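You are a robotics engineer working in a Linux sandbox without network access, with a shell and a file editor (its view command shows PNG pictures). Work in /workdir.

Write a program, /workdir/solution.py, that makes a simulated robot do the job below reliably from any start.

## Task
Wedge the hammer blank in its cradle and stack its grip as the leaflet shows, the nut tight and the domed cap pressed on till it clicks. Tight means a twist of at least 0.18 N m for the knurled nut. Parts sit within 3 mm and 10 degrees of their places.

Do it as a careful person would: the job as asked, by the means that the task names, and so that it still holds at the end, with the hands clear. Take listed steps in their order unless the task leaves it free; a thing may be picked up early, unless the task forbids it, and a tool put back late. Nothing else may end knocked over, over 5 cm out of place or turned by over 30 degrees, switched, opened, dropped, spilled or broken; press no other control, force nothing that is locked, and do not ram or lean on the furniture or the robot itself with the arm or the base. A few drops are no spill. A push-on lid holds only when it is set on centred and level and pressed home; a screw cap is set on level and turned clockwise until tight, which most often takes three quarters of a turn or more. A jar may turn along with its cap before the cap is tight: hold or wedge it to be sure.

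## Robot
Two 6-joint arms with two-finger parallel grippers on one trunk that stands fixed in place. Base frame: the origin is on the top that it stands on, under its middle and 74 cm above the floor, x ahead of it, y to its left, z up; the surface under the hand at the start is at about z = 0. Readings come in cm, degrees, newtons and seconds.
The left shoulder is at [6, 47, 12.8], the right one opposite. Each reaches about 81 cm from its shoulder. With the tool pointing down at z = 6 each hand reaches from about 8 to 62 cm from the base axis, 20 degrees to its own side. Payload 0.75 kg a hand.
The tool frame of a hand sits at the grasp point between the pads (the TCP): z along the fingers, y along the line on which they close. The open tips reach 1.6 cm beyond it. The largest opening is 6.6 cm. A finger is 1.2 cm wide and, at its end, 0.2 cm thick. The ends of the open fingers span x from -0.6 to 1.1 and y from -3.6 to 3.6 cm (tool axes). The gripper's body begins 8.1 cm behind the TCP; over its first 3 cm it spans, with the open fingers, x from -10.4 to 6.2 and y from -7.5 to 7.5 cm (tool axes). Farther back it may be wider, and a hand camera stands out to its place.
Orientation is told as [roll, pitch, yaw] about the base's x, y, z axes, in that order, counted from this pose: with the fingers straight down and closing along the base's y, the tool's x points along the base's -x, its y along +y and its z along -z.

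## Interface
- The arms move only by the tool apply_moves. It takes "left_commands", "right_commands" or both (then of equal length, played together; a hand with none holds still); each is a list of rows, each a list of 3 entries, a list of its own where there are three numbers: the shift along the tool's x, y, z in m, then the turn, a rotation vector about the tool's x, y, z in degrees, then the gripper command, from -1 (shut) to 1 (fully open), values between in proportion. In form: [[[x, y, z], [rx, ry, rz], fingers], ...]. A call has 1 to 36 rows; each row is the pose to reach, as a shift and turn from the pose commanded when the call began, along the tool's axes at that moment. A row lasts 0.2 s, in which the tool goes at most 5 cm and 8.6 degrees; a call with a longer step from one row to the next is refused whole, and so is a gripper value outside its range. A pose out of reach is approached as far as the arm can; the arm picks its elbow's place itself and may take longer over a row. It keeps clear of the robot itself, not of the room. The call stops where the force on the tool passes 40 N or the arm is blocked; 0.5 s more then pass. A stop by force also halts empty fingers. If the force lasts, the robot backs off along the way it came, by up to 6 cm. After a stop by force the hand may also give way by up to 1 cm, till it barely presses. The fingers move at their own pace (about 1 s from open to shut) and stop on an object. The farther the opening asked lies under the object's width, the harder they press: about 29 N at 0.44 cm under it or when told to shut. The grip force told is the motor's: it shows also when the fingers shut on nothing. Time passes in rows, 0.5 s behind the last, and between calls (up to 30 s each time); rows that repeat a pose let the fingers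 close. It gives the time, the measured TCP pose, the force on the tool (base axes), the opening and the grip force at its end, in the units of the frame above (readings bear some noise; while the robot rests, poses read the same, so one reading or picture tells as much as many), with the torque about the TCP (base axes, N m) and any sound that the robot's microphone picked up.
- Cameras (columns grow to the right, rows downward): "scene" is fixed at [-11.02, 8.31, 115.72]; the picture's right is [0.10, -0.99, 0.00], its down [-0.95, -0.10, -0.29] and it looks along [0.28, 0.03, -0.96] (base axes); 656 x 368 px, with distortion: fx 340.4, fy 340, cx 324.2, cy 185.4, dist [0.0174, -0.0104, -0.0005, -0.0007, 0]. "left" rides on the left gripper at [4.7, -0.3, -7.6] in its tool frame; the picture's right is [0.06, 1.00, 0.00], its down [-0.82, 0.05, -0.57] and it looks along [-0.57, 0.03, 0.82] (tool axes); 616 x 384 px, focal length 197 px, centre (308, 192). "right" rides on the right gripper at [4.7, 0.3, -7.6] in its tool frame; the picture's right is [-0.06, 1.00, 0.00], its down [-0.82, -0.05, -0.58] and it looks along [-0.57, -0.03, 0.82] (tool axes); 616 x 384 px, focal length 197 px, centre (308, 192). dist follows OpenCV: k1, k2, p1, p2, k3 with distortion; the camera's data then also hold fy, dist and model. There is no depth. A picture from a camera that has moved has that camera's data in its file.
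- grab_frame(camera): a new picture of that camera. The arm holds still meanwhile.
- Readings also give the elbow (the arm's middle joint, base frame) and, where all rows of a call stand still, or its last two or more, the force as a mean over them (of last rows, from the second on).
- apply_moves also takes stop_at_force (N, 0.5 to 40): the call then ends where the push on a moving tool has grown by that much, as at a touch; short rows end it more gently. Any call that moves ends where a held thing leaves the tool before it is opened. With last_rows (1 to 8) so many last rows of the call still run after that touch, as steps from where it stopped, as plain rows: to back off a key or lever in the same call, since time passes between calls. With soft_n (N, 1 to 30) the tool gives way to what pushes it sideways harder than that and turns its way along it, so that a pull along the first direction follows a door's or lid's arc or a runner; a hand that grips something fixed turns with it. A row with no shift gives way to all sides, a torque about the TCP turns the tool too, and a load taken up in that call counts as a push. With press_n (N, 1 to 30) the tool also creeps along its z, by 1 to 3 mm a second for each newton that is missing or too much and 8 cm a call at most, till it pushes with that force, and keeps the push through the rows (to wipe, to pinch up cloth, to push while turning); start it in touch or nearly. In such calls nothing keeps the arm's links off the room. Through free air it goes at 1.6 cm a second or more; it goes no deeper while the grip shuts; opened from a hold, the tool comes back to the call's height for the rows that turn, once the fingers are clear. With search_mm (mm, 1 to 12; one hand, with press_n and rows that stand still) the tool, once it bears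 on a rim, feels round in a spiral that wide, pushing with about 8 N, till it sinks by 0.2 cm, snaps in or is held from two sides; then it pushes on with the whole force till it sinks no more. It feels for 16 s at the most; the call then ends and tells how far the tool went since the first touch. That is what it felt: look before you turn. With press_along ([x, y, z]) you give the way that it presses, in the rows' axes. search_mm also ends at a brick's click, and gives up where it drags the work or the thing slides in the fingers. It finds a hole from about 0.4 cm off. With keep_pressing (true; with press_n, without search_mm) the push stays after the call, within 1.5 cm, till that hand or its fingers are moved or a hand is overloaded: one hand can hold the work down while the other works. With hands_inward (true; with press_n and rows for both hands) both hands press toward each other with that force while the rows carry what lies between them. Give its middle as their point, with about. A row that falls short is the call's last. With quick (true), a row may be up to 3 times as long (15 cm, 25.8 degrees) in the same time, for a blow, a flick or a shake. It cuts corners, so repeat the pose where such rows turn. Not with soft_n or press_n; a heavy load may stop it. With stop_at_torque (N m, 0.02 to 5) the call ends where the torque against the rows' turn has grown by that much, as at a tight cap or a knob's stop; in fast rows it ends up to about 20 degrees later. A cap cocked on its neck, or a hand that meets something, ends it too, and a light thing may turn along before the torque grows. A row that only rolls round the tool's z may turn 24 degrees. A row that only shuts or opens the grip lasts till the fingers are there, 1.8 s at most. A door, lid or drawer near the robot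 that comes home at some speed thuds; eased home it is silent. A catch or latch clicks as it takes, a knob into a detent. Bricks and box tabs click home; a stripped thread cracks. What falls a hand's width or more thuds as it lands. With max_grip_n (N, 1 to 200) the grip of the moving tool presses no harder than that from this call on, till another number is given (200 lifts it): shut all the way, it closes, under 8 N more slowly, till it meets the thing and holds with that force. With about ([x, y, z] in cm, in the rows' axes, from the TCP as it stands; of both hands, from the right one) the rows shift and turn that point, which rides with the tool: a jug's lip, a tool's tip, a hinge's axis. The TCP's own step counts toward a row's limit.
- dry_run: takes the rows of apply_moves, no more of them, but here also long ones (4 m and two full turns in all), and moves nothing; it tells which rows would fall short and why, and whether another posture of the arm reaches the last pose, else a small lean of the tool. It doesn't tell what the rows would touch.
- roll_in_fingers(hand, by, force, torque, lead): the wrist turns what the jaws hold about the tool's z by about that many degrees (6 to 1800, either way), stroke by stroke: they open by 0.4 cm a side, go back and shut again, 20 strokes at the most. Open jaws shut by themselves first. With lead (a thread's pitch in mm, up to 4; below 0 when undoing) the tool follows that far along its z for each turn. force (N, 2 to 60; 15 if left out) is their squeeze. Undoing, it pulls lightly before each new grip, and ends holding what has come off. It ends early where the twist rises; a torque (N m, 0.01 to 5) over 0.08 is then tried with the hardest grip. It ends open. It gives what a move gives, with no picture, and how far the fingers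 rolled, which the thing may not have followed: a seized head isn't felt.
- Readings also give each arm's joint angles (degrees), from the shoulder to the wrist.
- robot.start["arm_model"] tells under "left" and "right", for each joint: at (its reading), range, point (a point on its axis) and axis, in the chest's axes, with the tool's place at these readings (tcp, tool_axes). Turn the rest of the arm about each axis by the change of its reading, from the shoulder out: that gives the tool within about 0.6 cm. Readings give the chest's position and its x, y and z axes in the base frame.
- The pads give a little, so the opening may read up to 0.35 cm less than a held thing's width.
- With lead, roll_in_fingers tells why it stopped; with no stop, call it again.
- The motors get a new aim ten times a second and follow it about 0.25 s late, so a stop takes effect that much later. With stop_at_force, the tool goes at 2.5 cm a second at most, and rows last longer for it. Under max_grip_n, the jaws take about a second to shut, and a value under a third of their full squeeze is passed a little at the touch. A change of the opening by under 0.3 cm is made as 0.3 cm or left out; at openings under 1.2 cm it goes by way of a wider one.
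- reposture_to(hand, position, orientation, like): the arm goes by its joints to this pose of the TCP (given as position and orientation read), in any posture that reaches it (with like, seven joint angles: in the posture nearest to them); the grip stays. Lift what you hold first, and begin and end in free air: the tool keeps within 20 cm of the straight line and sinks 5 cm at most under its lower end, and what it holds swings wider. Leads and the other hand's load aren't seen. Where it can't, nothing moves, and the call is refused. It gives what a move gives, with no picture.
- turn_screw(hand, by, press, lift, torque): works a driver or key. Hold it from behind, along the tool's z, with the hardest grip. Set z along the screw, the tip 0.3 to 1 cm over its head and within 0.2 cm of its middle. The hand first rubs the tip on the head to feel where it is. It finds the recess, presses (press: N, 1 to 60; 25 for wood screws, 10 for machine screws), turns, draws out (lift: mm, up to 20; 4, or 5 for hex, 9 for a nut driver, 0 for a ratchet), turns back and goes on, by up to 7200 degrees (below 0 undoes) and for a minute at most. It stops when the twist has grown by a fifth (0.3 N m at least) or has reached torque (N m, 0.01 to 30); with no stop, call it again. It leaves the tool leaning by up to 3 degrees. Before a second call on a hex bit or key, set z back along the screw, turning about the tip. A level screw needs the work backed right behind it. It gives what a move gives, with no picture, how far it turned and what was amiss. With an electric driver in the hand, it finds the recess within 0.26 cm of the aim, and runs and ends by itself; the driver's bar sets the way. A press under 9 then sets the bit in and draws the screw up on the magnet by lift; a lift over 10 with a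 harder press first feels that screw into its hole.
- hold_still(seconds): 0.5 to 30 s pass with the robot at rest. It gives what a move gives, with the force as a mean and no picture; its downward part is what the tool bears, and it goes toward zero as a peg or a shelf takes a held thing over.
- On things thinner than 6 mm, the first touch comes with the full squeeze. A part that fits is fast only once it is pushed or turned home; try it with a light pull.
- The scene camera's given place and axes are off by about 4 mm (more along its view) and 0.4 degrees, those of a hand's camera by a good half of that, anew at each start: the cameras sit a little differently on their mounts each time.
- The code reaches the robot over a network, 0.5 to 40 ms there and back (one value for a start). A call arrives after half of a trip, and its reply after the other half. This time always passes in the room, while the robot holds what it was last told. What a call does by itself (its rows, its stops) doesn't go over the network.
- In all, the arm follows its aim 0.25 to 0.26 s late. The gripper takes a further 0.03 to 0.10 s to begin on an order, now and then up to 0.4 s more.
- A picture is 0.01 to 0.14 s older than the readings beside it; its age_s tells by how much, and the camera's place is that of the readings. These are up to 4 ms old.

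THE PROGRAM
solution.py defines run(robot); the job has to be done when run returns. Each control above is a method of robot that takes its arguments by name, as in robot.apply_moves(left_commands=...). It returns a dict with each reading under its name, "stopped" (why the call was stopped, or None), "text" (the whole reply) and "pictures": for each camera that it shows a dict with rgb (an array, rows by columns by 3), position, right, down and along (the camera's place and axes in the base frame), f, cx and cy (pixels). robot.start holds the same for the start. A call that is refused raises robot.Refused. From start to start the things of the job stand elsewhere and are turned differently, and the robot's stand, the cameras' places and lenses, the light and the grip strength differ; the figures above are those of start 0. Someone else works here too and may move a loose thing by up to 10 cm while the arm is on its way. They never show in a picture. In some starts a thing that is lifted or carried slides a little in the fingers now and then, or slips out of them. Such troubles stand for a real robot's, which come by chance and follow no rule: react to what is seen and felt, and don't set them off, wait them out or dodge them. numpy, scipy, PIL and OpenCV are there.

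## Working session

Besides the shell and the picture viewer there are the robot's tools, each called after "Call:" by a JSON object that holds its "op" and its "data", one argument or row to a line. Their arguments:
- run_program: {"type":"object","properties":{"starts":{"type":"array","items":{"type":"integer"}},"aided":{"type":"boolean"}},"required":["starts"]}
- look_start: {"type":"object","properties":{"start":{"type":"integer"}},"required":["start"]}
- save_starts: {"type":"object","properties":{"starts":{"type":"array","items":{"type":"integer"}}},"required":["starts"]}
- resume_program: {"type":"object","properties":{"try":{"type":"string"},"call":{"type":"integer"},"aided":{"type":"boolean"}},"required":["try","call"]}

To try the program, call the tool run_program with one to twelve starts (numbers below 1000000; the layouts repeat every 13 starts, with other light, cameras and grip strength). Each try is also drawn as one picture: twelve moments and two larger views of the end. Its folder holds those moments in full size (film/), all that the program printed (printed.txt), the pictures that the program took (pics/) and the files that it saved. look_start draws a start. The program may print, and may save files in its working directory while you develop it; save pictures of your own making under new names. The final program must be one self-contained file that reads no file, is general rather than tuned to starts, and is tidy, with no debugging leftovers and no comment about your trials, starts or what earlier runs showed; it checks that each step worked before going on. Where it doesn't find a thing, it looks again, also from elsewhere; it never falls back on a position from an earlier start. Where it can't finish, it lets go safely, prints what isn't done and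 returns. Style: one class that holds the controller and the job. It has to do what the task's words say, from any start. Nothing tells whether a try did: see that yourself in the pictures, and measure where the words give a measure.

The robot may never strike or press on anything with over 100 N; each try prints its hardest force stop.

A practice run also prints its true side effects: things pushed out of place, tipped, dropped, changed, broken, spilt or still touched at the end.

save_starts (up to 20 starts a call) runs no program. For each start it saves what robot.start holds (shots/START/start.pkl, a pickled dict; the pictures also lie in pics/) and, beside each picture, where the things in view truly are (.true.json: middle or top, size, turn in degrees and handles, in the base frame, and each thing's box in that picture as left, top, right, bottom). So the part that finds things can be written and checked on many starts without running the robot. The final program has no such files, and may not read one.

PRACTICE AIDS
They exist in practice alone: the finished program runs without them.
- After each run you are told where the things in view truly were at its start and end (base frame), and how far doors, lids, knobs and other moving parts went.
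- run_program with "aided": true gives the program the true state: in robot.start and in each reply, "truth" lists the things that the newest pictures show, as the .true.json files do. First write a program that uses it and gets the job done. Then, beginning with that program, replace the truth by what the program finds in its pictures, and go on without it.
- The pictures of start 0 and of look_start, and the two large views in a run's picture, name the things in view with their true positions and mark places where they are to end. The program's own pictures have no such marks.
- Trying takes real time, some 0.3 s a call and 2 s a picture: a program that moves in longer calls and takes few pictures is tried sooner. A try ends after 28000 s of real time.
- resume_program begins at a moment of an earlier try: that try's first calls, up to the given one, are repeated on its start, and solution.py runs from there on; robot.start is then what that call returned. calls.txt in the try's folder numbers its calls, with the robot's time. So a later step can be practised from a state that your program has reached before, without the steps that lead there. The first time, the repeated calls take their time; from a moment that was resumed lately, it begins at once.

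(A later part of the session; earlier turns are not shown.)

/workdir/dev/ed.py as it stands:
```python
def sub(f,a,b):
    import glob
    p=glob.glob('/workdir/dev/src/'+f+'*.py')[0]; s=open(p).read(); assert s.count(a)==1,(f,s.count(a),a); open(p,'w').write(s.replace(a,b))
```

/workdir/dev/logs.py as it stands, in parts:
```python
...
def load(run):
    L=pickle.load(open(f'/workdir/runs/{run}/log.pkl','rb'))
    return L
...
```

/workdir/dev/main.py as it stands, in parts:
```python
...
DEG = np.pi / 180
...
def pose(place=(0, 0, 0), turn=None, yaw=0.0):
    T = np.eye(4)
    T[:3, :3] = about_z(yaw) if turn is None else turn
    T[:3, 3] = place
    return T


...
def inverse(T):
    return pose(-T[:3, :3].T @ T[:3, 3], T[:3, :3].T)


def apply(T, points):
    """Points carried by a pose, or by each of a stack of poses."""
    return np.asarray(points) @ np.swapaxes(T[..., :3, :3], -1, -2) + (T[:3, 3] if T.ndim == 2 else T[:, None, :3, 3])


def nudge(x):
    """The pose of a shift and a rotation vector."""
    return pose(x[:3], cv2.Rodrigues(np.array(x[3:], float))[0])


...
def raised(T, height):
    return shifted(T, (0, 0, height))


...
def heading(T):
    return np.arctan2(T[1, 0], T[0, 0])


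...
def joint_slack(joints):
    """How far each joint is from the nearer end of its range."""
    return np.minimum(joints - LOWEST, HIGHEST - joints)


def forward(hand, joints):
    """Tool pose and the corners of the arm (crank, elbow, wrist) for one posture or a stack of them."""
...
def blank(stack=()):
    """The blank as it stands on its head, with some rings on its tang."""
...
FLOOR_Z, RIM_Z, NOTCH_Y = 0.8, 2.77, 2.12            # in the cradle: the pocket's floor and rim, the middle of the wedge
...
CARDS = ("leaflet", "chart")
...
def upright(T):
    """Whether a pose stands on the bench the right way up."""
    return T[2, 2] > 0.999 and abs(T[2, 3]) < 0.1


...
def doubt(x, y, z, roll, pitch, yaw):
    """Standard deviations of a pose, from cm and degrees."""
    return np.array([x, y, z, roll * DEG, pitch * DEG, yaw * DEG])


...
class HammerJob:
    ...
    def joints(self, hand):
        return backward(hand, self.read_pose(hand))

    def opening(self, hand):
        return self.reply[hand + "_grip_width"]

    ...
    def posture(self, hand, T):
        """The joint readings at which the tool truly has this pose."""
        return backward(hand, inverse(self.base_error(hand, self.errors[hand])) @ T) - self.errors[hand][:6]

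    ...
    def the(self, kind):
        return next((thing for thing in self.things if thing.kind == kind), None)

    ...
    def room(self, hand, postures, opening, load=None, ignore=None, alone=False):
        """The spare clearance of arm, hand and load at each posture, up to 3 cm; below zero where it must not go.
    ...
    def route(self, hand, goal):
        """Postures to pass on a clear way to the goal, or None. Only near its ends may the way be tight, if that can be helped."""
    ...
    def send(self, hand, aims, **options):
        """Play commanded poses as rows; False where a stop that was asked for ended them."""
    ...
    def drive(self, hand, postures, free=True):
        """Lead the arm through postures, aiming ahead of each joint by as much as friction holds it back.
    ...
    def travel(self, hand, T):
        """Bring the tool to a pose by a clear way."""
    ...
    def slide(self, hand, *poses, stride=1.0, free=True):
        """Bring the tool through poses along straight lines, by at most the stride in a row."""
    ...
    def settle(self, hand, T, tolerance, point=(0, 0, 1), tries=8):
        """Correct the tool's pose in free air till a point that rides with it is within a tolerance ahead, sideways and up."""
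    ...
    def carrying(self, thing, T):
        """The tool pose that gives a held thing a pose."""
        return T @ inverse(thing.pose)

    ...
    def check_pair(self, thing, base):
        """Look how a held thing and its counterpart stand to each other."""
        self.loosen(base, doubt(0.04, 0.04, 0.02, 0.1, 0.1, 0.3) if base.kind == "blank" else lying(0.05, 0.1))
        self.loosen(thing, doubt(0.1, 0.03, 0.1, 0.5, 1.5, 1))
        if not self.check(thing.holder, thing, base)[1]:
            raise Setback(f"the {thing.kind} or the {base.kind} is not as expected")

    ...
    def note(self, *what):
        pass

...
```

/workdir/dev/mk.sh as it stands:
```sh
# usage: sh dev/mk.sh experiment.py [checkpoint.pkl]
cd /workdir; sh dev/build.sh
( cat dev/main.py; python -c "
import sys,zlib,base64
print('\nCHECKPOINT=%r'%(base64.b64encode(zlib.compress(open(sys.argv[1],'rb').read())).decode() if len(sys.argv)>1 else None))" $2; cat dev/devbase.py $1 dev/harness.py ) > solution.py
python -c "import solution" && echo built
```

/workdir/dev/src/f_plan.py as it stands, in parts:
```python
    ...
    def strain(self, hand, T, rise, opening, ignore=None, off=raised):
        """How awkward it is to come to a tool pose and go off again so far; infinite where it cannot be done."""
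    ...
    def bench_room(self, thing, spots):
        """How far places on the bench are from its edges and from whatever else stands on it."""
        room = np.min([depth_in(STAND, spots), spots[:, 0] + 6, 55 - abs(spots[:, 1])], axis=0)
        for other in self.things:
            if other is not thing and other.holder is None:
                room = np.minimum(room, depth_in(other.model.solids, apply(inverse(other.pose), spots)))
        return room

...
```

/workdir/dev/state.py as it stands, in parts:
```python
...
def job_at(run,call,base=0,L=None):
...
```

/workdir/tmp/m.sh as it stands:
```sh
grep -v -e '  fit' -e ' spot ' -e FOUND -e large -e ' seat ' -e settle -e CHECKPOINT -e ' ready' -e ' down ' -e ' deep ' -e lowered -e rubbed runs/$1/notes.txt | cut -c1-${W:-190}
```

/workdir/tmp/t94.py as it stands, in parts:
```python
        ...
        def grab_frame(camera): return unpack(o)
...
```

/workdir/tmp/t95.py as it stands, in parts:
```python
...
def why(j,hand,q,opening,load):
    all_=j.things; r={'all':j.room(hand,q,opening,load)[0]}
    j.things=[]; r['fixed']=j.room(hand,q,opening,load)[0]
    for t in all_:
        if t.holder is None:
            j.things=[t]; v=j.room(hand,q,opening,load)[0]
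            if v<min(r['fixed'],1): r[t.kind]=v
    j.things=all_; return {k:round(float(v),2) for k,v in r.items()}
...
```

```bash
cd /workdir && for s in 88 89 90 91 92; do echo == $s; W=230 sh tmp/m.sh 045_start$s; done
```

```text
== 88
29 57s POSES [('blank', [25.2, 26.9, -0.0], [-0.0, -0.0, 1.0])] [([24.4, 27.1, 9.4], -100.0, [8.5, 2.6, 18.8])]
31 77s trip blank left berth 0.24
39 89s width blank 0.59 0.58
41 91s DROPPING blank 2 3
42 92s SETBACK the left arm has no clear way
45 96s SETBACK there is no place to set the blank down
47 97s SETBACK there is no place to set the blank down
49 99s SETBACK there is no place to set the blank down
51 100s SETBACK there is no place to set the blank down
53 102s SETBACK there is no place to set the blank down
55 103s SETBACK there is no place to set the blank down
== 89
28 57s POSES [('blank', [33.2, 28.1, -0.0], [-0.0, 0.0, 1.0])] [([33.3, 28.1, 9.4], -118.0, [8.5, 2.6, 18.8])]
30 78s trip blank left berth 0.16
37 90s width blank 0.58 0.58
39 92s DROPPING blank 7 28
41 98s SETBACK the blank or the cradle is not as expected
71 159s POSES [('blank', [31.2, 28.1, 1.4], [-0.88, 0.47, -0.01])] [([22.8, 32.5, 1.3], -118.0, [8.5, 2.6, 18.8])]
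73 179s trip blank left bench 0.01
82 190s width blank 2.02 1.85
93 213s trip blank left bench 1.53
102 225s width blank 1.97 1.80
113 248s trip blank left berth 0.71
122 267s width blank 0.58 0.58
131 283s blank in [-0.09  0.06  0.96  0.23  3.76 -0.43]
135 288s confirm blank True [-0.07  0.04  0.  ] [([18.0, 3.0, 10.2], 90.0, [8.5, 2.6, 18.8])]
== 90
29 58s POSES [('blank', [33.0, 21.6, -0.0], [-0.0, 0.0, 1.0])] [([33.3, 21.7, 9.4], -76.0, [8.5, 2.6, 18.8])]
31 78s trip blank left berth 0.11
37 87s width blank 0.55 0.58
39 89s SLID blank 0.52 0.71 [-0.38 -0.06 -1.5 ] [-0.28  0.6  -0.07]
39 89s DROPPING blank 0 4
40 90s SETBACK the left arm has no clear way
44 98s STOP stopped in row 10 (left hand): the held thing left the tool; the commanded pose is now the measured one
44 98s SETBACK the left arm was stopped in row 10 (left hand): the held thing left the tool; the commanded pose is now the measured one
74 155s POSES [('blank', [28.2, 19.8, -0.0], [-0.0, 0.0, 1.0])] [([28.5, 19.9, 9.4], -51.0, [8.5, 2.6, 18.8])]
76 173s trip blank left berth 0.51
84 184s width blank 0.55 0.58
87 187s SETBACK the left arm has no clear way
125 260s POSES [('blank', [19.1, 18.0, -0.0], [-0.0, -0.0, 1.0])] [([19.3, 18.1, 9.4], 0.0, [8.5, 2.6, 18.8])]
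127 279s trip blank left berth 0.58
134 292s width blank 0.55 0.58
142 310s blank in [-0.06 -0.01  1.4  -0.01  3.51  0.16]
146 315s confirm blank True [ 0.03 -0.05 -0.  ] [([18.0, -2.0, 10.2], 90.0, [8.5, 2.6, 18.8])]
== 91
29 58s POSES [('blank', [32.3, 23.7, -0.0], [0.0, 0.0, 1.0])] [([32.8, 23.6, 9.4], -85.0, [8.5, 2.6, 18.8])]
31 78s trip blank left berth 0.08
39 90s width blank 0.58 0.58
41 93s DROPPING blank 19 22
49 109s blank in [ 0.3   0.07  1.77  0.15  3.93 -0.08]
53 114s confirm blank True [-0.02 -0.04  0.  ] [([18.0, 6.4, 10.9], -90.0, [8.5, 2.6, 18.8])]
== 92
29 58s POSES [('blank', [34.5, 19.5, -0.0], [-0.0, 0.0, 1.0])] [([34.4, 19.9, 9.4], -107.0, [8.5, 2.6, 18.8])]
31 78s trip blank left berth 0.13
37 88s width blank 0.57 0.58
39 90s DROPPING blank 2 3
40 92s SETBACK the left arm has no clear way
47 107s STOP stopped in row 6 (left hand): the force on the tool passed its limit at 42 N (the readings are from after the stop); the commanded pose is now the measured one
47 107s SETBACK the left arm was stopped in row 6 (left hand): the force on the tool passed its limit at 42 N (the readings are from after the stop); the commanded pose is now the measured one
54 118s STOP stopped in row 4 (left hand): the force on the tool passed its limit at 40 N (the readings are from after the stop); the commanded pose is now the measured one
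54 118s SETBACK the left arm was stopped in row 4 (left hand): the force on the tool passed its limit at 40 N (the readings are from after the stop); the commanded pose is now the measured one
61 128s STOP stopped in row 4 (left hand): the force on the tool passed its limit at 40 N (the readings are from after the stop); the commanded pose is now the measured one
61 128s SETBACK the left arm was stopped in row 4 (left hand): the force on the tool passed its limit at 40 N (the readings are from after the stop); the commanded pose is now the measured one
66 134s SLID blank 0.34 0.56 [-0.91  0.06 -1.08] [0.25 2.23 0.67]
68 138s STOP stopped in row 9 (left hand): the force on the tool passed its limit at 40 N (the readings are from after the stop); the commanded pose is now the measured one
68 138s SETBACK the left arm was stopped in row 9 (left hand): the force on the tool passed its limit at 40 N (the readings are from after the stop); the commanded pose is now the measured one
71 141s SLID blank 0.42 0.72 [-0.51  0.02 -1.46] [0.13 1.64 2.74]
106 209s POSES [('blank', [19.0, 17.9, -0.0], [-0.0, -0.0, 1.0])] [([18.9, 18.2, 9.4], 0.0, [8.5, 2.6, 18.8])]
108 228s trip blank left berth 0.58
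114 241s width blank 0.57 0.58
124 262s blank in [-0.04 -0.03  1.35  0.04  3.33  0.09]
128 267s confirm blank True [-0.06  0.02 -0.  ] [([18.0, -2.0, 10.2], 90.0, [8.5, 2.6, 18.8])]
```

```bash
cd /workdir && cat dev/state.py; cat tmp/t95.py; diff tmp/src_042/e_motion.py dev/src/e_motion.py; sh tmp/n.sh 045_start88 30 43 "-e zzz"; grep -A6 "^39 \|^4[012] " runs/045_start88/notes.txt | head -30
```

```text
import sys;sys.path.insert(0,'/workdir/dev')
from viz import *
def job_at(run,call,base=0,L=None):
    L=L or load(run); i=call-base; ex=L[min(i+1,len(L)-1)][3]; rd=next(L[k][2] for k in range(i,-1,-1) if 'left_position' in L[k][2])
    class R: start=unpack(L[0][2])
    j=HammerJob.__new__(HammerJob); j.reply=rd; j.errors=ex['errors']; j.mount=ex['mount']; j.covariance=np.eye(36+6*len(ex['things']))*1e-6; j.last_look={h:np.zeros(6) for h in HANDS}
    j.random=np.random.default_rng(0); j.things=[]; j.stack=ex.get('stack',()); j.tried=[]; j.jaws={h:0 for h in HANDS}; j.lead=ex['lead']; j.command=ex['command']; j.todo=list(('blank',)+SMALL_PARTS)
    for n,(k,T,hd,b) in enumerate(ex['things']):
        t=Thing(k,T,36+6*n); t.holder,t.placed=hd,b; j.things.append(t)
        if k=='blank': t.model=blank(j.stack)
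    return j
import sys;sys.path.insert(0,'/workdir/dev')
from state import *
def why(j,hand,q,opening,load):
    all_=j.things; r={'all':j.room(hand,q,opening,load)[0]}
    j.things=[]; r['fixed']=j.room(hand,q,opening,load)[0]
    for t in all_:
        if t.holder is None:
            j.things=[t]; v=j.room(hand,q,opening,load)[0]
            if v<min(r['fixed'],1): r[t.kind]=v
    j.things=all_; return {k:round(float(v),2) for k,v in r.items()}
if __name__=='__main__':
  for run,calls in (('042_start87',(66,117,169,219,272)),('042_start82',(134,))):
    L=load(run)
    for i in calls:
        j=job_at(run,i,L=L); w=j.the('wedge'); h=w.holder; j.jaws={x:0 for x in HANDS}
        c=j.the('cradle'); print(run,i,h,'start',why(j,h,j.joints(h),j.opening(h),w),j.joints(h)/DEG,'in',w.pose[:3,3],w.pose[:3,2])
        for yaw in (0,np.pi):
            T=j.carrying(w,raised(c.pose@pose((0,NOTCH_Y,RIM_Z),yaw=yaw),1.5)); q=j.posture(h,T)
            print('   goal',q/DEG,joint_slack(q).min()/DEG,why(j,h,q,j.opening(h),w))
        print('   ',[(t.kind,t.pose[:2,3].round(1).tolist(),round(heading(t.pose)/DEG)) for t in j.things if t.kind in CARDS+('cradle',)])
61c61
<         """Postures to pass on a clear way to the goal, or None. Only near its ends may the way be tight."""
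---
>         """Postures to pass on a clear way to the goal, or None. Only near its ends may the way be tight, if that can be helped."""
71,72c71,73
<         def clear(a, b):
<             way = self.stages(hand, a, b, 1.5)
---
>         @cache
>         def leeway(a, b):
>             way = self.stages(hand, nodes[a], nodes[b], 1.5)
74,75c75,77
<             needed = np.min([tight[k] + 0.2 * np.linalg.norm(places[2:] - places[k], axis=1) for k in (0, 1)], axis=0)
<             return (self.room(hand, way, opening, load) >= np.minimum(needed - 0.15, 1.5)).all()
---
>             enough = np.min([tight[k] - 0.15 + 0.2 * np.linalg.norm(places[2:] - places[k], axis=1) for k in (0, 1)], axis=0)
>             spare = self.room(hand, way, opening, load)
>             return spare[spare < enough].min(initial=3)
82c84
<             return roomy(np.array([self.posture(hand, shifted(T, shift)) for shift in shifts[1:]]), 1)
---
>             return roomy(np.array([self.posture(hand, shifted(T, shift)) for shift in shifts[1:]]), 0.6)
84c86,87
<         if clear(start, goal):
---
>         nodes = [start, goal]
>         if leeway(0, 1) >= 1.5:
86c89
<         nodes = [start, goal] + ways_off(start) + ways_off(goal) + [self.posture(hand, HOME[hand])]
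---
>         nodes += ways_off(start) + ways_off(goal) + [self.posture(hand, HOME[hand])]
89,91c92,93
<         passable = cache(lambda i, k: clear(nodes[i], nodes[k]))
<         for _ in range(6):
<             way = shortest_way(np.array(nodes) * [50, 45, 35, 15, 20, 8], passable)
---
>         for wanted in (1.5, 1.5, 1.5, 1.1, 0.8, 0.8, 0.5):
>             way = shortest_way(np.array(nodes) * [50, 45, 35, 15, 20, 8], leeway, wanted)
31 77s trip blank left berth 0.24
34 84s settle [-0.07  0.07 -0.01] 0.38 [-0.25 -0.    0.03  0.07 -0.01 -0.64]
36 85s settle [ 0.28  0.01 -0.01] 0.30 [ 0.4  -0.2   0.23  0.07  0.14  0.61]
37 86s settle [ 0.05 -0.13  0.15] 0.41 [ 0.28 -0.15 -0.14 -0.07 -0.02  0.55]
38 88s settle [ 0.03  0.05 -0.08] 0.34 [-0.01  0.11  0.04 -0.01  0.11  0.22]
39 89s width blank 0.59 0.58
41 91s DROPPING blank 2 3
42 92s SETBACK the left arm has no clear way
39 89s width blank 0.59 0.58
41 91s   fit blank 0.76 262 0 [-0.03 -0.03  0.01] [-0.15 -0.07  0.16]
41 91s   fit cradle 0.85 56 0 [ 0.01 -0.02 -0.01] [ 0.01 -0.01 -0.05]
41 91s DROPPING blank 2 3
42 92s SETBACK the left arm has no clear way
45 96s   fit blank 0.37 265 4 [-0.02  0.04  0.  ] [ 0.18  0.1  -0.03]
45 96s   fit cradle 0.94 19 1 [-0.   -0.06  0.  ] [-0.02 -0.01 -0.05]
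45 96s SETBACK there is no place to set the blank down
47 97s   fit blank 0.37 259 2 [-0.01  0.03 -0.03] [ 0.11  0.19 -0.04]
47 97s   fit cradle 0.97 20 0 [-0.   -0.02 -0.01] [-0.01  0.   -0.02]
47 97s SETBACK there is no place to set the blank down
```

```bash
cd /workdir && cat > tmp/t100.py <<'EOF'
import sys;sys.path.insert(0,'/workdir/dev');sys.path.insert(0,'/workdir/tmp')
from t95 import *
import time
for run,i in (('045_start88',41),('045_start90',39),('045_start92',39),('045_start90',86)):
    L=load(run); j=job_at(run,i,L=L); b=j.the('blank'); h=b.holder; c=j.the('cradle')
    print(run,L[i][0],L[i+1][0],h,'start',why(j,h,j.joints(h),j.opening(h),b),(j.joints(h)/DEG).round(),'in',b.pose[:3,3].round(2),b.pose[:3,2].round(2))
    print('   ',[(t.kind,t.pose[:2,3].round(1).tolist(),round(heading(t.pose)/DEG)) for t in j.things if t.kind in CARDS+('cradle',)])
    for yaw in (0,np.pi):
        turn=pose(yaw=yaw); end=np.sign(turn[0,0]); corner=np.array([4.25*end,-1.3,0])
        lean=nudge(doubt(-.4*end,.05,RIM_Z+1.3,3,7*end,0)); T=j.carrying(b,c.pose@pose(corner)@lean@pose(-corner)@turn); q=j.posture(h,T)
        t=time.time(); w=j.route(h,q)
        print('   goal',(q/DEG).round(),joint_slack(q).min()/DEG,why(j,h,q,j.opening(h),b),w and len(w),time.time()-t)
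EOF
python tmp/t100.py
```

```text
045_start88 grab_frame apply_moves left start {'all': 2.87, 'fixed': 2.87} [-47. -14. 113.   2.  84.  52.] in [ 0.39 -0.06 14.97] [-0.  0. -1.]
    [('cradle', [18.7, -2.1], -90), ('leaflet', [29.8, 13.6], 0), ('chart', [30.4, -21.4], -3)]
   goal [-79.  53.  12.   7. 125.  13.] -12.435617901020246 {'all': 1.01, 'fixed': 3.0} None 0.020242691040039062
   goal [ -76.   22.   67.    3.   87. -167.] 0.9538274295238944 {'all': 1.15, 'fixed': 3.0} 1 0.06586003303527832
045_start90 grab_frame apply_moves left start {'all': 1.25, 'fixed': 1.25} [-45.   4.  95.   2.  80.  29.] in [ 0.85 -0.08 16.5 ] [-0.02  0.01 -1.  ]
    [('cradle', [17.7, -2.2], -90), ('leaflet', [38.5, 8.9], -2), ('chart', [31.3, -26.9], -12)]
   goal [-81.  51.  11.   8. 120.   9.] -13.16103483504646 {'all': 0.96, 'fixed': 3.0, 'cradle': 0.96} None 0.022528648376464844
   goal [ -78.   20.   65.    3.   86. -171.] -3.0960206479007675 {'all': 1.15, 'fixed': 3.0} 2 0.1702136993408203
045_start92 grab_frame apply_moves left start {'all': 2.76, 'fixed': 2.76} [-45.   9.  88.   4.  85.  59.] in [ 0.1   0.07 14.92] [ 0.   -0.01 -1.  ]
    [('cradle', [17.9, -2.3], -90), ('leaflet', [39.4, 7.0], 0), ('chart', [33.1, -31.2], 7)]
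   goal [-80.  51.  16.   8. 121.   9.] -8.266088727964993 {'all': 1.15, 'fixed': 3.0} None 0.02286839485168457
   goal [ -78.   22.   67.    5.   84. -171.] -3.411905965473523 {'all': 1.15, 'fixed': 3.0} 2 0.16795110702514648
045_start90 grab_frame apply_moves left start {'all': 2.97, 'fixed': 2.97} [-52.   0.  99.   2.  80.  -4.] in [ 0.39 -0.04 14.94] [ 0.  0. -1.]
    [('cradle', [17.7, -2.2], -90), ('leaflet', [38.5, 8.9], -2), ('chart', [31.3, -26.9], -12)]
   goal [-81.  49.  18.   7. 117.   8.] -6.124123055371634 {'all': 1.15, 'fixed': 3.0} None 0.02242755889892578
   goal [ -79.   20.   69.    3.   81. -172.] -3.7377462123009204 {'all': 1.15, 'fixed': 3.0} 2 0.15151286125183105
```

```bash
cd /workdir && cat dev/ed.py && python - <<'EOF'
import sys; sys.path.insert(0,'/workdir/dev')
from ed import sub
sub('h_','''        """One end of the head dips into the pocket and slides against its wall; then the blank is set upright."""
        hand, cradle = blank.holder, self.the("cradle")
        turn = pose(yaw=heading(inverse(cradle.pose) @ berth))
        end = np.sign(turn[0, 0])
        corner = np.array([4.25 * end, -1.3, 0])

        def tool_at(x, y, z, roll, pitch):
            lean = nudge(doubt(x * end, y, RIM_Z + z, roll, pitch * end, 0))
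            return self.carrying(blank, cradle.pose @ pose(corner) @ lean @ pose(-corner) @ turn)

        self.travel(hand, tool_at(-0.4, 0.05, 1.3, 3, 7))
        for _ in range(5):
            self.check_pair(blank, cradle)
            self.settle(hand, tool_at(-0.4, 0.05, 0.3, 3, 7), 0.15, apply(blank.pose @ inverse(turn), corner), tries=4)
''','''        """The end of the head that suits the arm dips into the pocket and slides against its wall; then the blank is set upright."""
        hand, cradle = blank.holder, self.the("cradle")
        turn = pose(yaw=heading(inverse(cradle.pose) @ berth))

        def leaning(end, x, y, z, roll, pitch):
            corner, lean = pose((4.25 * end, -1.3, 0)), nudge(doubt(x * end, y, RIM_Z + z, roll, pitch * end, 0))
            return self.carrying(blank, cradle.pose @ corner @ lean @ inverse(corner) @ turn)

        end = min((1, -1), key=lambda end: self.strain(hand, leaning(end, -0.4, 0.05, 0.3, 3, 7), 1, self.opening(hand)))
        tool_at, corner = partial(leaning, end), (4.25 * end, -1.3, 0)
        self.note("end", end * np.sign(turn[0, 0]))
        self.travel(hand, tool_at(-0.4, 0.05, 1.3, 3, 7))
        for _ in range(5):
            self.check_pair(blank, cradle)
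            self.settle(hand, tool_at(-0.4, 0.05, 0.3, 3, 7), 0.15, apply(blank.pose @ inverse(turn), corner), tries=4)
''')
sub('a_','from functools import cache\n','from functools import cache, partial\n')
sub('e_','''    def drive(self, hand, postures, free=True):''','''    def drive(self, hand, postures, free=True, **options):''')
sub('e_','''        self.send(hand, list(forward(hand, np.array(aims))[0]))
        if free:
''','''        finished = self.send(hand, list(forward(hand, np.array(aims))[0]), **options)
        if free and finished:
''')
sub('e_','''            self.lead[hand] = lead.mean(0) + np.array([-half, half])
''','''            self.lead[hand] = lead.mean(0) + np.array([-half, half])
        return finished
''')
sub('e_','''    def slide(self, hand, *poses, stride=1.0, free=True):''','''    def slide(self, hand, *poses, stride=1.0, free=True, **options):''')
sub('e_','''        self.drive(hand, postures, free)

    def withdraw''','''        return self.drive(hand, postures, free, **options)

    def withdraw''')
sub('g_','''        self.slide(hand, self.carrying(thing, raised(T, 0.5)))
        self.slide(hand, self.carrying(thing, raised(T, -0.05)), stride=0.3, free=False)
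''','''        if self.slide(hand, self.carrying(thing, raised(T, 0.5)), stride=0.5, stop_at_force=TOUCH):
            self.slide(hand, self.carrying(thing, raised(T, -0.05)), stride=0.3, free=False, stop_at_force=TOUCH)
''')
sub('c_','''PATIENCE = 7 ''','''TOUCH = 25                                              # newtons that the joints' friction alone never shows
PATIENCE = 7 ''')
sub('g_','''        """A pose in which a held thing can be set on the bench: upright, or else as it lay."""''','''        """A pose in which a held thing can be set on the bench: upright, or else as or where it lay."""''')
sub('g_','''            ends = [T for T in ends if self.bench_room(thing, apply(T, thing.model.cloud)).min() > 1]
''','''            ends = [T for T in ends if self.bench_room(thing, apply(T, thing.model.cloud)).min() > 1]
            ends += [thing.lay] * (upright(rest) == upright(thing.lay))
''')
sub('f_','''> thing.model.size[0] / 2 + 2.5) &''','''> min(thing.model.size[0] / 2 + 2.5, 5.5)) &''')
EOF
sh dev/build.sh; grep -n "def strain" -A16 dev/src/f_plan.py | head -3; cat tmp/t12.py
```

```text
def sub(f,a,b):
    import glob
    p=glob.glob('/workdir/dev/src/'+f+'*.py')[0]; s=open(p).read(); assert s.count(a)==1,(f,s.count(a),a); open(p,'w').write(s.replace(a,b))
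16:    def strain(self, hand, T, rise, opening, ignore=None, off=raised):
17-        """How awkward it is to come to a tool pose and go off again so far; infinite where it cannot be done."""
18-        postures = np.array([self.posture(hand, off(T, distance)) for distance in np.linspace(0, rise, 4)])
import sys;sys.path.insert(0,'dev')
from offline import *
for s in map(int,sys.argv[1:]):
    j=stub(layout(s)); t0=time.time(); out=[]
    for h in HANDS: setpose(j,h,HOME[h])
    for k in ('blank',)+SMALL_PARTS:
        th=next((t for t in j.things if t.kind==k and not t.placed),None)
        if th is None: out.append(k+'?'); continue
        txt=k[:3]
        for _ in range(3):
            try: tr=j.plan_trip(th)
            except Setback as e: txt+=' FAIL(%d fits,%d takes)'%(len(j.ways_to_fit(th)),len(j.ways_to_take(th,same_poses(th.kind,th.pose),grasps(th.kind,"stand")))); th.pose=j.berths(th)[0][0]; break
            txt+=' %s%d/%.1f'%(tr.hand[0].upper(),tilt(tr.grasp),tr.strain); th.pose=tr.end; th.rested=True
            if k=='wedge' and (tr.goal=='berth'): txt+=' w%.1f '%tr.grasp.width+str((j.posture(tr.hand,tr.end@tr.grasp.pose)/DEG).round())
            if (tr.goal=='berth'): break
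        if k not in('blank','wedge'): th.pose=j.seat(k)
        th.placed=True; out.append(txt)
        if k in RINGS: j.stack+=(k,); j.the('blank').model=blank(j.stack); j.forget(th)
    print(s,'%.0fs'%(time.time()-t0),' | '.join(out),flush=True)
```

```bash
cd /workdir && python - <<'EOF'
import sys; sys.path.insert(0,'/workdir/dev')
from ed import sub
sub('h_','''        end = min((1, -1), key=lambda end: self.strain(hand, leaning(end, -0.4, 0.05, 0.3, 3, 7), 1, self.opening(hand)))
''','''        postures = np.array([self.posture(hand, leaning(end, -0.4, 0.05, 0.8, 3, 7)) for end in (1, -1)])
        end = (1, -1)[np.argmin(cramp(joint_slack(postures)) - self.room(hand, postures, self.opening(hand)).clip(None, 1))]
''')
sub('a_','''def forward(hand, joints):''','''def cramp(slack):
    """How awkward a posture is whose joints have so much slack."""
    return (np.clip(1 - slack / (20 * DEG), 0, None) ** 2).sum(-1)


def forward(hand, joints):''')
sub('f_','''        return ((np.clip(1 - slack / (20 * DEG), 0, 1) ** 2).sum() + np.clip(1 - spare.min() / 0.3, 0, 1) * 0.3
                + (3 - spare[-1]) * 0.15 + 0.4 * failures + (squeeze > 0) + 8 * squeeze)''','''        return cramp(slack) + 0.3 * np.clip(1 - spare.min() / 0.3, 0, 1) + 0.15 * (3 - spare[-1]) + 0.4 * failures + (squeeze > 0) + 8 * squeeze''')
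EOF
cat > dev/e27.py <<'EOF'
class Dev(DevBase):
    def step(s):
        if s.todo[0]=='guard': s.todo=[]; return
        super().step()
    def main(s):
        s.run(); s.robot.grab_frame(camera='scene')
EOF
sh dev/mk.sh dev/e27.py
```

```text
built
```

Call:
{"op": "run_program", "data": {
  "starts": [93,94,96,98,101,102,103,105],
  "aided": true
}}

```text
start 93: the program ran to its end; ended at 184 s after 83 calls; force stops 0; side effects: none; picture: runs/046_start93/film.png
truly, at the start (base frame, cm): forged hammer blank middle [25.9, 16.5, 9.4], turned -80.0 degrees; oak wedge middle [33.9, -8.0, 2.3], turned -89.0 degrees; brass guard middle [8.8, -33.3, 0.4], turned -145.0 degrees; horn spacer middle [0.2, 10.4, 0.5], turned -102.0 degrees; fiber spacer middle [20.0, -19.2, 0.4], turned -107.0 degrees; leather washer middle [26.2, 30.7, 0.6], turned -67.0 degrees; leather washer middle [2.6, -17.8, 0.6], turned -37.0 degrees; bone ring middle [10.1, 30.4, 0.6], turned -87.0 degrees; leather washer middle [8.8, -20.0, 0.6], turned -69.0 degrees; leather washer middle [17.4, 19.6, 0.6], turned -81.0 degrees; fiber spacer middle [20.1, 28.8, 0.4], turned -70.0 degrees; horn spacer middle [21.3, -25.5, 0.5], turned -44.0 degrees; steel pommel middle [2.0, 28.8, 0.5], turned -100.0 degrees; knurled nut middle [11.6, -9.1, 0.6], turned -59.0 degrees; domed cap middle [14.9, -14.4, 0.8], turned -84.0 degrees; mug middle [49.0, -44.5, 4.8], turned -99.0 degrees
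truly, at the end (base frame, cm): forged hammer blank middle [18.0, 2.9, 10.2], turned -90.0 degrees; oak wedge middle [20.1, 3.0, 3.1], turned 89.0 degrees; brass guard middle [8.8, -33.3, 0.4], turned -145.0 degrees; horn spacer middle [0.2, 10.4, 0.5], turned -102.0 degrees; fiber spacer middle [20.0, -19.2, 0.4], turned -107.0 degrees; leather washer middle [26.2, 30.7, 0.6], turned -67.0 degrees; leather washer middle [2.6, -17.8, 0.6], turned -37.0 degrees; bone ring middle [10.1, 30.4, 0.6], turned -87.0 degrees; leather washer middle [8.8, -20.0, 0.6], turned -69.0 degrees; leather washer middle [17.4, 19.6, 0.6], turned -81.0 degrees; fiber spacer middle [20.1, 28.8, 0.4], turned -70.0 degrees; horn spacer middle [21.3, -25.5, 0.5], turned -44.0 degrees; steel pommel middle [2.0, 28.8, 0.5], turned -100.0 degrees; knurled nut middle [11.6, -9.1, 0.6], turned -59.0 degrees; domed cap middle [14.9, -14.4, 0.8], turned -84.0 degrees; grip chart middle [40.6, -23.3, 13.3], turned -100.0 degrees
The hammer is done.
calls 83 real 232 cpu 31

start 94: the program ran to its end; ended at 182 s after 81 calls; force stops 0; side effects: none; picture: runs/046_start94/film.png
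truly, at the start (base frame, cm): forged hammer blank middle [23.1, 23.9, 9.4], turned -91.0 degrees; oak wedge middle [34.0, -8.3, 2.3], turned -127.0 degrees; brass guard middle [-3.1, -29.1, 0.4], turned -116.0 degrees; horn spacer middle [3.3, 11.4, 0.5], turned -57.0 degrees; fiber spacer middle [7.0, -22.2, 0.4], turned -58.0 degrees; leather washer middle [6.6, 21.1, 0.6], turned -86.0 degrees; leather washer middle [9.4, -9.1, 0.6], turned -44.0 degrees; bone ring middle [-1.2, 23.8, 0.6], turned -72.0 degrees; leather washer middle [7.8, -34.2, 0.6], turned -71.0 degrees; leather washer middle [12.3, 17.0, 0.6], turned -95.0 degrees; fiber spacer middle [5.6, 34.4, 0.4], turned -52.0 degrees; horn spacer middle [1.4, -17.0, 0.5], turned -116.0 degrees; steel pommel middle [28.9, 15.6, 0.5], turned -87.0 degrees; knurled nut middle [17.9, -22.4, 0.6], turned -108.0 degrees; domed cap middle [21.5, -28.6, 0.8], turned -107.0 degrees; leaflet middle [49.6, 11.1, 13.3], turned -90.0 degrees
truly, at the end (base frame, cm): forged hammer blank middle [18.0, -2.0, 10.2], turned -90.0 degrees; oak wedge middle [20.1, -2.0, 3.1], turned 91.0 degrees; brass guard middle [-3.1, -29.1, 0.4], turned -116.0 degrees; horn spacer middle [3.3, 11.4, 0.5], turned -57.0 degrees; fiber spacer middle [7.0, -22.2, 0.4], turned -58.0 degrees; leather washer middle [6.6, 21.1, 0.6], turned -86.0 degrees; leather washer middle [9.4, -9.1, 0.6], turned -44.0 degrees; bone ring middle [-1.2, 23.8, 0.6], turned -72.0 degrees; leather washer middle [7.8, -34.2, 0.6], turned -71.0 degrees; leather washer middle [12.3, 17.0, 0.6], turned -95.0 degrees; fiber spacer middle [5.6, 34.4, 0.4], turned -52.0 degrees; horn spacer middle [1.4, -17.0, 0.5], turned -116.0 degrees; steel pommel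 middle [28.9, 15.6, 0.5], turned -87.0 degrees; knurled nut middle [17.9, -22.4, 0.6], turned -108.0 degrees; domed cap middle [21.5, -28.6, 0.8], turned -107.0 degrees; grip chart middle [41.0, -25.7, 13.3], turned -65.0 degrees
The hammer is done.
calls 81 real 237 cpu 39

start 96: the program ran to its end; ended at 161 s after 79 calls; force stops 0; side effects: none; picture: runs/046_start96/film.png
truly, at the start (base frame, cm): forged hammer blank middle [31.3, 12.5, 9.4], turned -74.0 degrees; oak wedge middle [14.0, -12.5, 2.3], turned -121.0 degrees; brass guard middle [2.7, -29.9, 0.4], turned -109.0 degrees; horn spacer middle [8.7, 22.1, 0.5], turned -66.0 degrees; fiber spacer middle [10.0, -22.9, 0.4], turned -122.0 degrees; leather washer middle [22.0, 19.9, 0.6], turned -143.0 degrees; leather washer middle [5.3, -10.6, 0.6], turned -63.0 degrees; bone ring middle [1.6, 13.5, 0.6], turned -96.0 degrees; leather washer middle [10.1, -32.8, 0.6], turned -95.0 degrees; leather washer middle [8.6, 4.8, 0.6], turned -87.0 degrees; fiber spacer middle [7.1, 30.1, 0.4], turned -104.0 degrees; horn spacer middle [21.3, -33.1, 0.5], turned -91.0 degrees; steel pommel middle [16.1, 25.7, 0.5], turned -82.0 degrees; knurled nut middle [19.2, -16.3, 0.6], turned -95.0 degrees; domed cap middle [21.7, -28.1, 0.8], turned -113.0 degrees; mug middle [49.0, -49.5, 4.8], turned -99.0 degrees
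truly, at the end (base frame, cm): forged hammer blank middle [18.0, -2.0, 10.2], turned -90.0 degrees; oak wedge middle [20.1, -2.0, 3.1], turned -89.0 degrees; brass guard middle [2.7, -29.9, 0.4], turned -109.0 degrees; horn spacer middle [8.7, 22.1, 0.5], turned -66.0 degrees; fiber spacer middle [10.0, -22.9, 0.4], turned -122.0 degrees; leather washer middle [22.0, 19.9, 0.6], turned -143.0 degrees; leather washer middle [5.3, -10.6, 0.6], turned -63.0 degrees; bone ring middle [1.6, 13.5, 0.6], turned -96.0 degrees; leather washer middle [10.1, -32.8, 0.6], turned -95.0 degrees; leather washer middle [8.6, 4.8, 0.6], turned -87.0 degrees; fiber spacer middle [7.1, 30.1, 0.4], turned -104.0 degrees; horn spacer middle [21.3, -33.1, 0.5], turned -91.0 degrees; steel pommel middle [16.1, 25.7, 0.5], turned -82.0 degrees; knurled nut middle [19.2, -16.3, 0.6], turned -95.0 degrees; domed cap middle [21.7, -28.1, 0.8], turned -113.0 degrees; grip chart middle [39.4, -27.5, 13.3], turned -108.0 degrees
The hammer is done.
calls 79 real 196 cpu 27

start 98: the program ran to its end; ended at 270 s after 114 calls; force stops 0; side effects: none; picture: runs/046_start98/film.png
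truly, at the start (base frame, cm): forged hammer blank middle [29.4, 23.2, 9.4], turned -107.0 degrees; oak wedge middle [22.3, -25.1, 2.3], turned -69.0 degrees; brass guard middle [1.7, -31.6, 0.4], turned -79.0 degrees; horn spacer middle [4.4, 10.4, 0.5], turned -49.0 degrees; fiber spacer middle [27.1, -20.6, 0.4], turned -114.0 degrees; leather washer middle [22.4, 29.2, 0.6], turned -99.0 degrees; leather washer middle [9.8, -21.5, 0.6], turned -90.0 degrees; bone ring middle [8.1, 25.6, 0.6], turned -103.0 degrees; leather washer middle [20.2, -34.4, 0.6], turned -88.0 degrees; leather washer middle [16.6, 16.7, 0.6], turned -89.0 degrees; fiber spacer middle [6.8, 31.2, 0.4], turned -36.0 degrees; horn spacer middle [11.6, -26.3, 0.5], turned -91.0 degrees; steel pommel middle [19.0, 22.9, 0.5], turned -101.0 degrees; knurled nut middle [16.6, -21.6, 0.6], turned -116.0 degrees; mug middle [49.0, -49.5, 4.8], turned -99.0 degrees; grip chart middle [47.0, -27.8, 13.3], turned -69.0 degrees
truly, at the end (base frame, cm): forged hammer blank middle [18.0, -2.0, 10.2], turned -90.0 degrees; oak wedge middle [20.1, -2.0, 3.1], turned -91.0 degrees; brass guard middle [1.7, -31.6, 0.4], turned -79.0 degrees; horn spacer middle [4.4, 10.4, 0.5], turned -49.0 degrees; fiber spacer middle [27.1, -20.6, 0.4], turned -114.0 degrees; leather washer middle [22.4, 29.2, 0.6], turned -99.0 degrees; leather washer middle [9.8, -21.5, 0.6], turned -90.0 degrees; bone ring middle [8.1, 25.6, 0.6], turned -103.0 degrees; leather washer middle [20.2, -34.4, 0.6], turned -88.0 degrees; leather washer middle [16.6, 16.7, 0.6], turned -89.0 degrees; fiber spacer middle [6.8, 31.2, 0.4], turned -36.0 degrees; horn spacer middle [11.6, -26.3, 0.5], turned -91.0 degrees; steel pommel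 middle [19.0, 22.9, 0.5], turned -101.0 degrees; knurled nut middle [16.6, -21.6, 0.6], turned -116.0 degrees; domed cap middle [27.1, -27.2, 0.8], turned -91.0 degrees; grip chart middle [47.0, -27.8, 13.3], turned -69.0 degrees
Setback: the wedge is not where it was.
The hammer is done.
calls 114 real 303 cpu 65

start 101: the program ran to its end; ended at 215 s after 100 calls; force stops 0; side effects: none; picture: runs/046_start101/film.png
truly, at the start (base frame, cm): forged hammer blank middle [24.4, 27.1, 9.4], turned -100.0 degrees; oak wedge middle [21.5, -14.3, 2.3], turned -120.0 degrees; brass guard middle [-0.9, -35.3, 0.4], turned -134.0 degrees; horn spacer middle [12.1, 10.1, 0.5], turned -104.0 degrees; fiber spacer middle [25.8, -21.8, 0.4], turned -63.0 degrees; leather washer middle [15.6, 30.6, 0.6], turned -119.0 degrees; bone ring middle [-2.4, 13.8, 0.6], turned -104.0 degrees; leather washer middle [21.4, -37.6, 0.6], turned -94.0 degrees; leather washer middle [19.0, 11.1, 0.6], turned -97.0 degrees; fiber spacer middle [8.7, 20.3, 0.4], turned -51.0 degrees; horn spacer middle [8.5, -26.9, 0.5], turned -88.0 degrees; steel pommel middle [17.3, 23.6, 0.5], turned -82.0 degrees; knurled nut middle [19.8, -23.9, 0.6], turned -86.0 degrees; domed cap middle [25.8, -27.0, 0.8], turned -61.0 degrees; mug middle [49.0, -49.5, 4.8], turned -99.0 degrees; grip chart middle [39.6, -21.7, 13.3], turned -93.0 degrees
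truly, at the end (base frame, cm): forged hammer blank middle [18.0, -2.0, 10.2], turned -90.0 degrees; oak wedge middle [20.1, -1.9, 3.1], turned 90.0 degrees; brass guard middle [-0.9, -35.3, 0.4], turned -134.0 degrees; horn spacer middle [12.1, 10.1, 0.5], turned -104.0 degrees; fiber spacer middle [25.8, -21.8, 0.4], turned -63.0 degrees; leather washer middle [15.6, 30.6, 0.6], turned -119.0 degrees; leather washer middle [1.7, -15.6, 0.6], turned -71.0 degrees; bone ring middle [-2.4, 13.8, 0.6], turned -104.0 degrees; leather washer middle [21.4, -37.6, 0.6], turned -94.0 degrees; leather washer middle [19.0, 11.1, 0.6], turned -97.0 degrees; fiber spacer middle [8.7, 20.3, 0.4], turned -51.0 degrees; horn spacer middle [8.5, -26.9, 0.5], turned -88.0 degrees; steel pommel middle [17.3, 23.6, 0.5], turned -82.0 degrees; knurled nut middle [19.8, -23.9, 0.6], turned -86.0 degrees; domed cap middle [25.8, -27.0, 0.8], turned -61.0 degrees; grip chart middle [39.6, -21.7, 13.3], turned -93.0 degrees
The hammer is done.
calls 100 real 284 cpu 36

start 102: the program ran to its end; ended at 172 s after 80 calls; force stops 0; side effects: none; picture: runs/046_start102/film.png
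truly, at the start (base frame, cm): forged hammer blank middle [33.3, 28.1, 9.4], turned -118.0 degrees; oak wedge middle [28.8, -3.5, 2.3], turned -109.0 degrees; brass guard middle [1.8, -21.7, 0.4], turned -137.0 degrees; horn spacer middle [6.1, 9.1, 0.5], turned -110.0 degrees; fiber spacer middle [27.0, -13.9, 0.4], turned -91.0 degrees; leather washer middle [25.9, 24.7, 0.6], turned -70.0 degrees; leather washer middle [13.1, -14.9, 0.6], turned -95.0 degrees; bone ring middle [-3.1, 21.5, 0.6], turned -69.0 degrees; leather washer middle [24.1, -22.6, 0.6], turned -69.0 degrees; leather washer middle [22.7, 13.6, 0.6], turned -133.0 degrees; fiber spacer middle [3.2, 34.7, 0.4], turned -91.0 degrees; horn spacer middle [8.0, -23.6, 0.5], turned -69.0 degrees; steel pommel middle [22.0, 32.4, 0.5], turned -92.0 degrees; knurled nut middle [20.1, -12.6, 0.6], turned -92.0 degrees; domed cap middle [25.5, -28.9, 0.8], turned -59.0 degrees; mug middle [49.0, -44.5, 4.8], turned -99.0 degrees
truly, at the end (base frame, cm): forged hammer blank middle [18.0, 3.0, 10.2], turned -90.0 degrees; oak wedge middle [20.1, 2.9, 3.1], turned -90.0 degrees; brass guard middle [1.8, -21.7, 0.4], turned -137.0 degrees; horn spacer middle [6.1, 9.1, 0.5], turned -110.0 degrees; fiber spacer middle [27.0, -13.9, 0.4], turned -91.0 degrees; leather washer middle [25.9, 24.7, 0.6], turned -70.0 degrees; leather washer middle [13.1, -14.9, 0.6], turned -95.0 degrees; bone ring middle [-3.1, 21.5, 0.6], turned -69.0 degrees; leather washer middle [24.1, -22.6, 0.6], turned -69.0 degrees; leather washer middle [22.7, 13.6, 0.6], turned -133.0 degrees; fiber spacer middle [3.2, 34.7, 0.4], turned -91.0 degrees; horn spacer middle [8.0, -23.6, 0.5], turned -69.0 degrees; steel pommel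 middle [22.0, 32.4, 0.5], turned -92.0 degrees; knurled nut middle [20.1, -12.6, 0.6], turned -92.0 degrees; domed cap middle [25.5, -28.9, 0.8], turned -59.0 degrees; mug middle [49.0, -44.5, 4.8], turned -99.0 degrees
The hammer is done.
calls 80 real 187 cpu 26

start 103: the program ran to its end; ended at 184 s after 85 calls; force stops 0; side effects: none; picture: runs/046_start103/film.png
truly, at the start (base frame, cm): forged hammer blank middle [33.3, 21.7, 9.4], turned -76.0 degrees; oak wedge middle [31.3, -11.1, 2.3], turned -57.0 degrees; horn spacer middle [9.0, 7.8, 0.5], turned -47.0 degrees; fiber spacer middle [15.8, -18.8, 0.4], turned -95.0 degrees; leather washer middle [8.4, 25.0, 0.6], turned -111.0 degrees; leather washer middle [8.7, -18.2, 0.6], turned -88.0 degrees; bone ring middle [-0.2, 25.5, 0.6], turned -69.0 degrees; leather washer middle [8.0, -28.9, 0.6], turned -120.0 degrees; leather washer middle [2.4, 11.6, 0.6], turned -84.0 degrees; horn spacer middle [9.7, -34.6, 0.5], turned -103.0 degrees; knurled nut middle [21.9, -13.5, 0.6], turned -108.0 degrees; domed cap middle [22.0, -25.5, 0.8], turned -120.0 degrees; leaflet middle [48.9, 8.7, 13.3], turned -91.0 degrees; masking tape middle [49.0, 45.5, 1.3], turned -81.0 degrees; grip chart middle [41.4, -28.9, 13.3], turned -102.0 degrees
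truly, at the end (base frame, cm): forged hammer blank middle [18.0, -2.0, 10.2], turned -90.0 degrees; oak wedge middle [20.1, -2.0, 3.1], turned 89.0 degrees; horn spacer middle [9.0, 7.8, 0.5], turned -47.0 degrees; fiber spacer middle [15.8, -18.8, 0.4], turned -95.0 degrees; leather washer middle [8.7, -18.2, 0.6], turned -88.0 degrees; bone ring middle [-0.2, 25.5, 0.6], turned -69.0 degrees; leather washer middle [8.0, -28.9, 0.6], turned -120.0 degrees; leather washer middle [2.4, 11.6, 0.6], turned -84.0 degrees; horn spacer middle [9.7, -34.6, 0.5], turned -103.0 degrees; knurled nut middle [21.9, -13.5, 0.6], turned -108.0 degrees; domed cap middle [22.0, -25.5, 0.8], turned -120.0 degrees; grip chart middle [41.4, -28.9, 13.3], turned -102.0 degrees; masking tape middle [49.0, 45.5, 1.3], turned -81.0 degrees; leaflet middle [48.9, 8.7, 13.3], turned -91.0 degrees
The hammer is done.
calls 85 real 243 cpu 33

start 105: the program ran to its end; ended at 235 s after 107 calls; force stops 0; side effects: none; picture: runs/046_start105/film.png
truly, at the start (base frame, cm): forged hammer blank middle [34.4, 19.9, 9.4], turned -107.0 degrees; oak wedge middle [19.0, -22.1, 2.3], turned -70.0 degrees; brass guard middle [2.0, -26.2, 0.4], turned -84.0 degrees; horn spacer middle [12.4, 10.2, 0.5], turned -86.0 degrees; fiber spacer middle [27.5, -25.6, 0.4], turned -128.0 degrees; leather washer middle [28.9, 24.5, 0.6], turned -84.0 degrees; leather washer middle [7.4, -21.9, 0.6], turned -70.0 degrees; leather washer middle [24.5, -35.7, 0.6], turned -76.0 degrees; leather washer middle [4.8, 10.4, 0.6], turned -107.0 degrees; fiber spacer middle [16.4, 32.6, 0.4], turned -93.0 degrees; horn spacer middle [7.0, -27.9, 0.5], turned -77.0 degrees;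 steel pommel middle [22.5, 28.7, 0.5], turned -65.0 degrees; knurled nut middle [13.2, -21.8, 0.6], turned -116.0 degrees; domed cap middle [29.3, -21.0, 0.8], turned -110.0 degrees; mug middle [49.0, -49.5, 4.8], turned -99.0 degrees; grip chart middle [43.3, -29.2, 13.3], turned -81.0 degrees
truly, at the end (base frame, cm): forged hammer blank middle [17.9, -2.0, 10.2], turned -90.0 degrees; oak wedge middle [20.1, -2.0, 3.1], turned 88.0 degrees; brass guard middle [2.0, -26.2, 0.4], turned -84.0 degrees; horn spacer middle [12.4, 10.2, 0.5], turned -86.0 degrees; fiber spacer middle [27.5, -25.6, 0.4], turned -128.0 degrees; leather washer middle [28.9, 24.5, 0.6], turned -84.0 degrees; leather washer middle [7.4, -21.9, 0.6], turned -70.0 degrees; leather washer middle [24.5, -35.7, 0.6], turned -76.0 degrees; leather washer middle [4.8, 10.4, 0.6], turned -107.0 degrees; fiber spacer middle [16.4, 32.6, 0.4], turned -93.0 degrees; horn spacer middle [7.0, -27.9, 0.5], turned -77.0 degrees; steel pommel middle [22.5, 28.7, 0.5], turned -65.0 degrees; knurled nut middle [13.2, -21.8, 0.6], turned -116.0 degrees; domed cap middle [29.3, -21.0, 0.8], turned -110.0 degrees; grip chart middle [43.3, -29.2, 13.3], turned -81.0 degrees; masking tape middle [49.0, 45.5, 1.3], turned -81.0 degrees
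The hammer is done.
calls 107 real 283 cpu 31
```

```bash
cd /workdir && grep -h -e " end " -e "blank in" -e SETBACK -e SLID -e "trip wedge" runs/046*/notes.txt | cut -c1-110
```

```text
40 95s end -1.00
48 111s blank in [-0.01  0.03  2.    0.27 -3.29 -0.07]
55 126s trip wedge right bench 0.09
73 163s trip wedge right berth 1.90
42 96s end -1.00
47 110s blank in [-0.15 -0.04  1.54  0.   -3.32 -0.02]
53 119s trip wedge left berth 2.24
40 94s end -1.00
45 107s blank in [-0.02 -0.1   1.49  0.07 -3.45 -0.6 ]
55 119s trip wedge right berth 1.30
41 94s end -1.00
47 108s blank in [-0.18 -0.03  1.42  0.27 -2.91 -0.08]
55 121s trip wedge right berth 1.75
39 91s end -1.00
41 95s SLID blank 0.55 0.69 [-0.5  -0.02 -0.81] [-0.06  1.5  -0.51]
44 102s blank in [ 0.49  0.08  2.76  0.24 -5.31 -0.33]
49 113s blank in [-0.02 -0.01  1.73  0.79 -3.12 -0.68]
56 125s trip wedge right berth 2.01
38 93s end -1.00
46 108s blank in [ 0.07 -0.06  1.65  0.38 -3.23 -0.13]
53 120s trip wedge right berth 2.76
40 92s end -1.00
48 108s blank in [-0.02 -0.01  1.63  0.22 -3.18 -0.2 ]
55 121s trip wedge right berth 0.83
41 95s end -1.00
49 111s blank in [ 0.08  0.02  1.77  0.03 -3.2   0.08]
56 124s trip wedge right berth 2.06
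58 131s SETBACK the wedge is not where it was
89 224s trip wedge right berth 2.27
```

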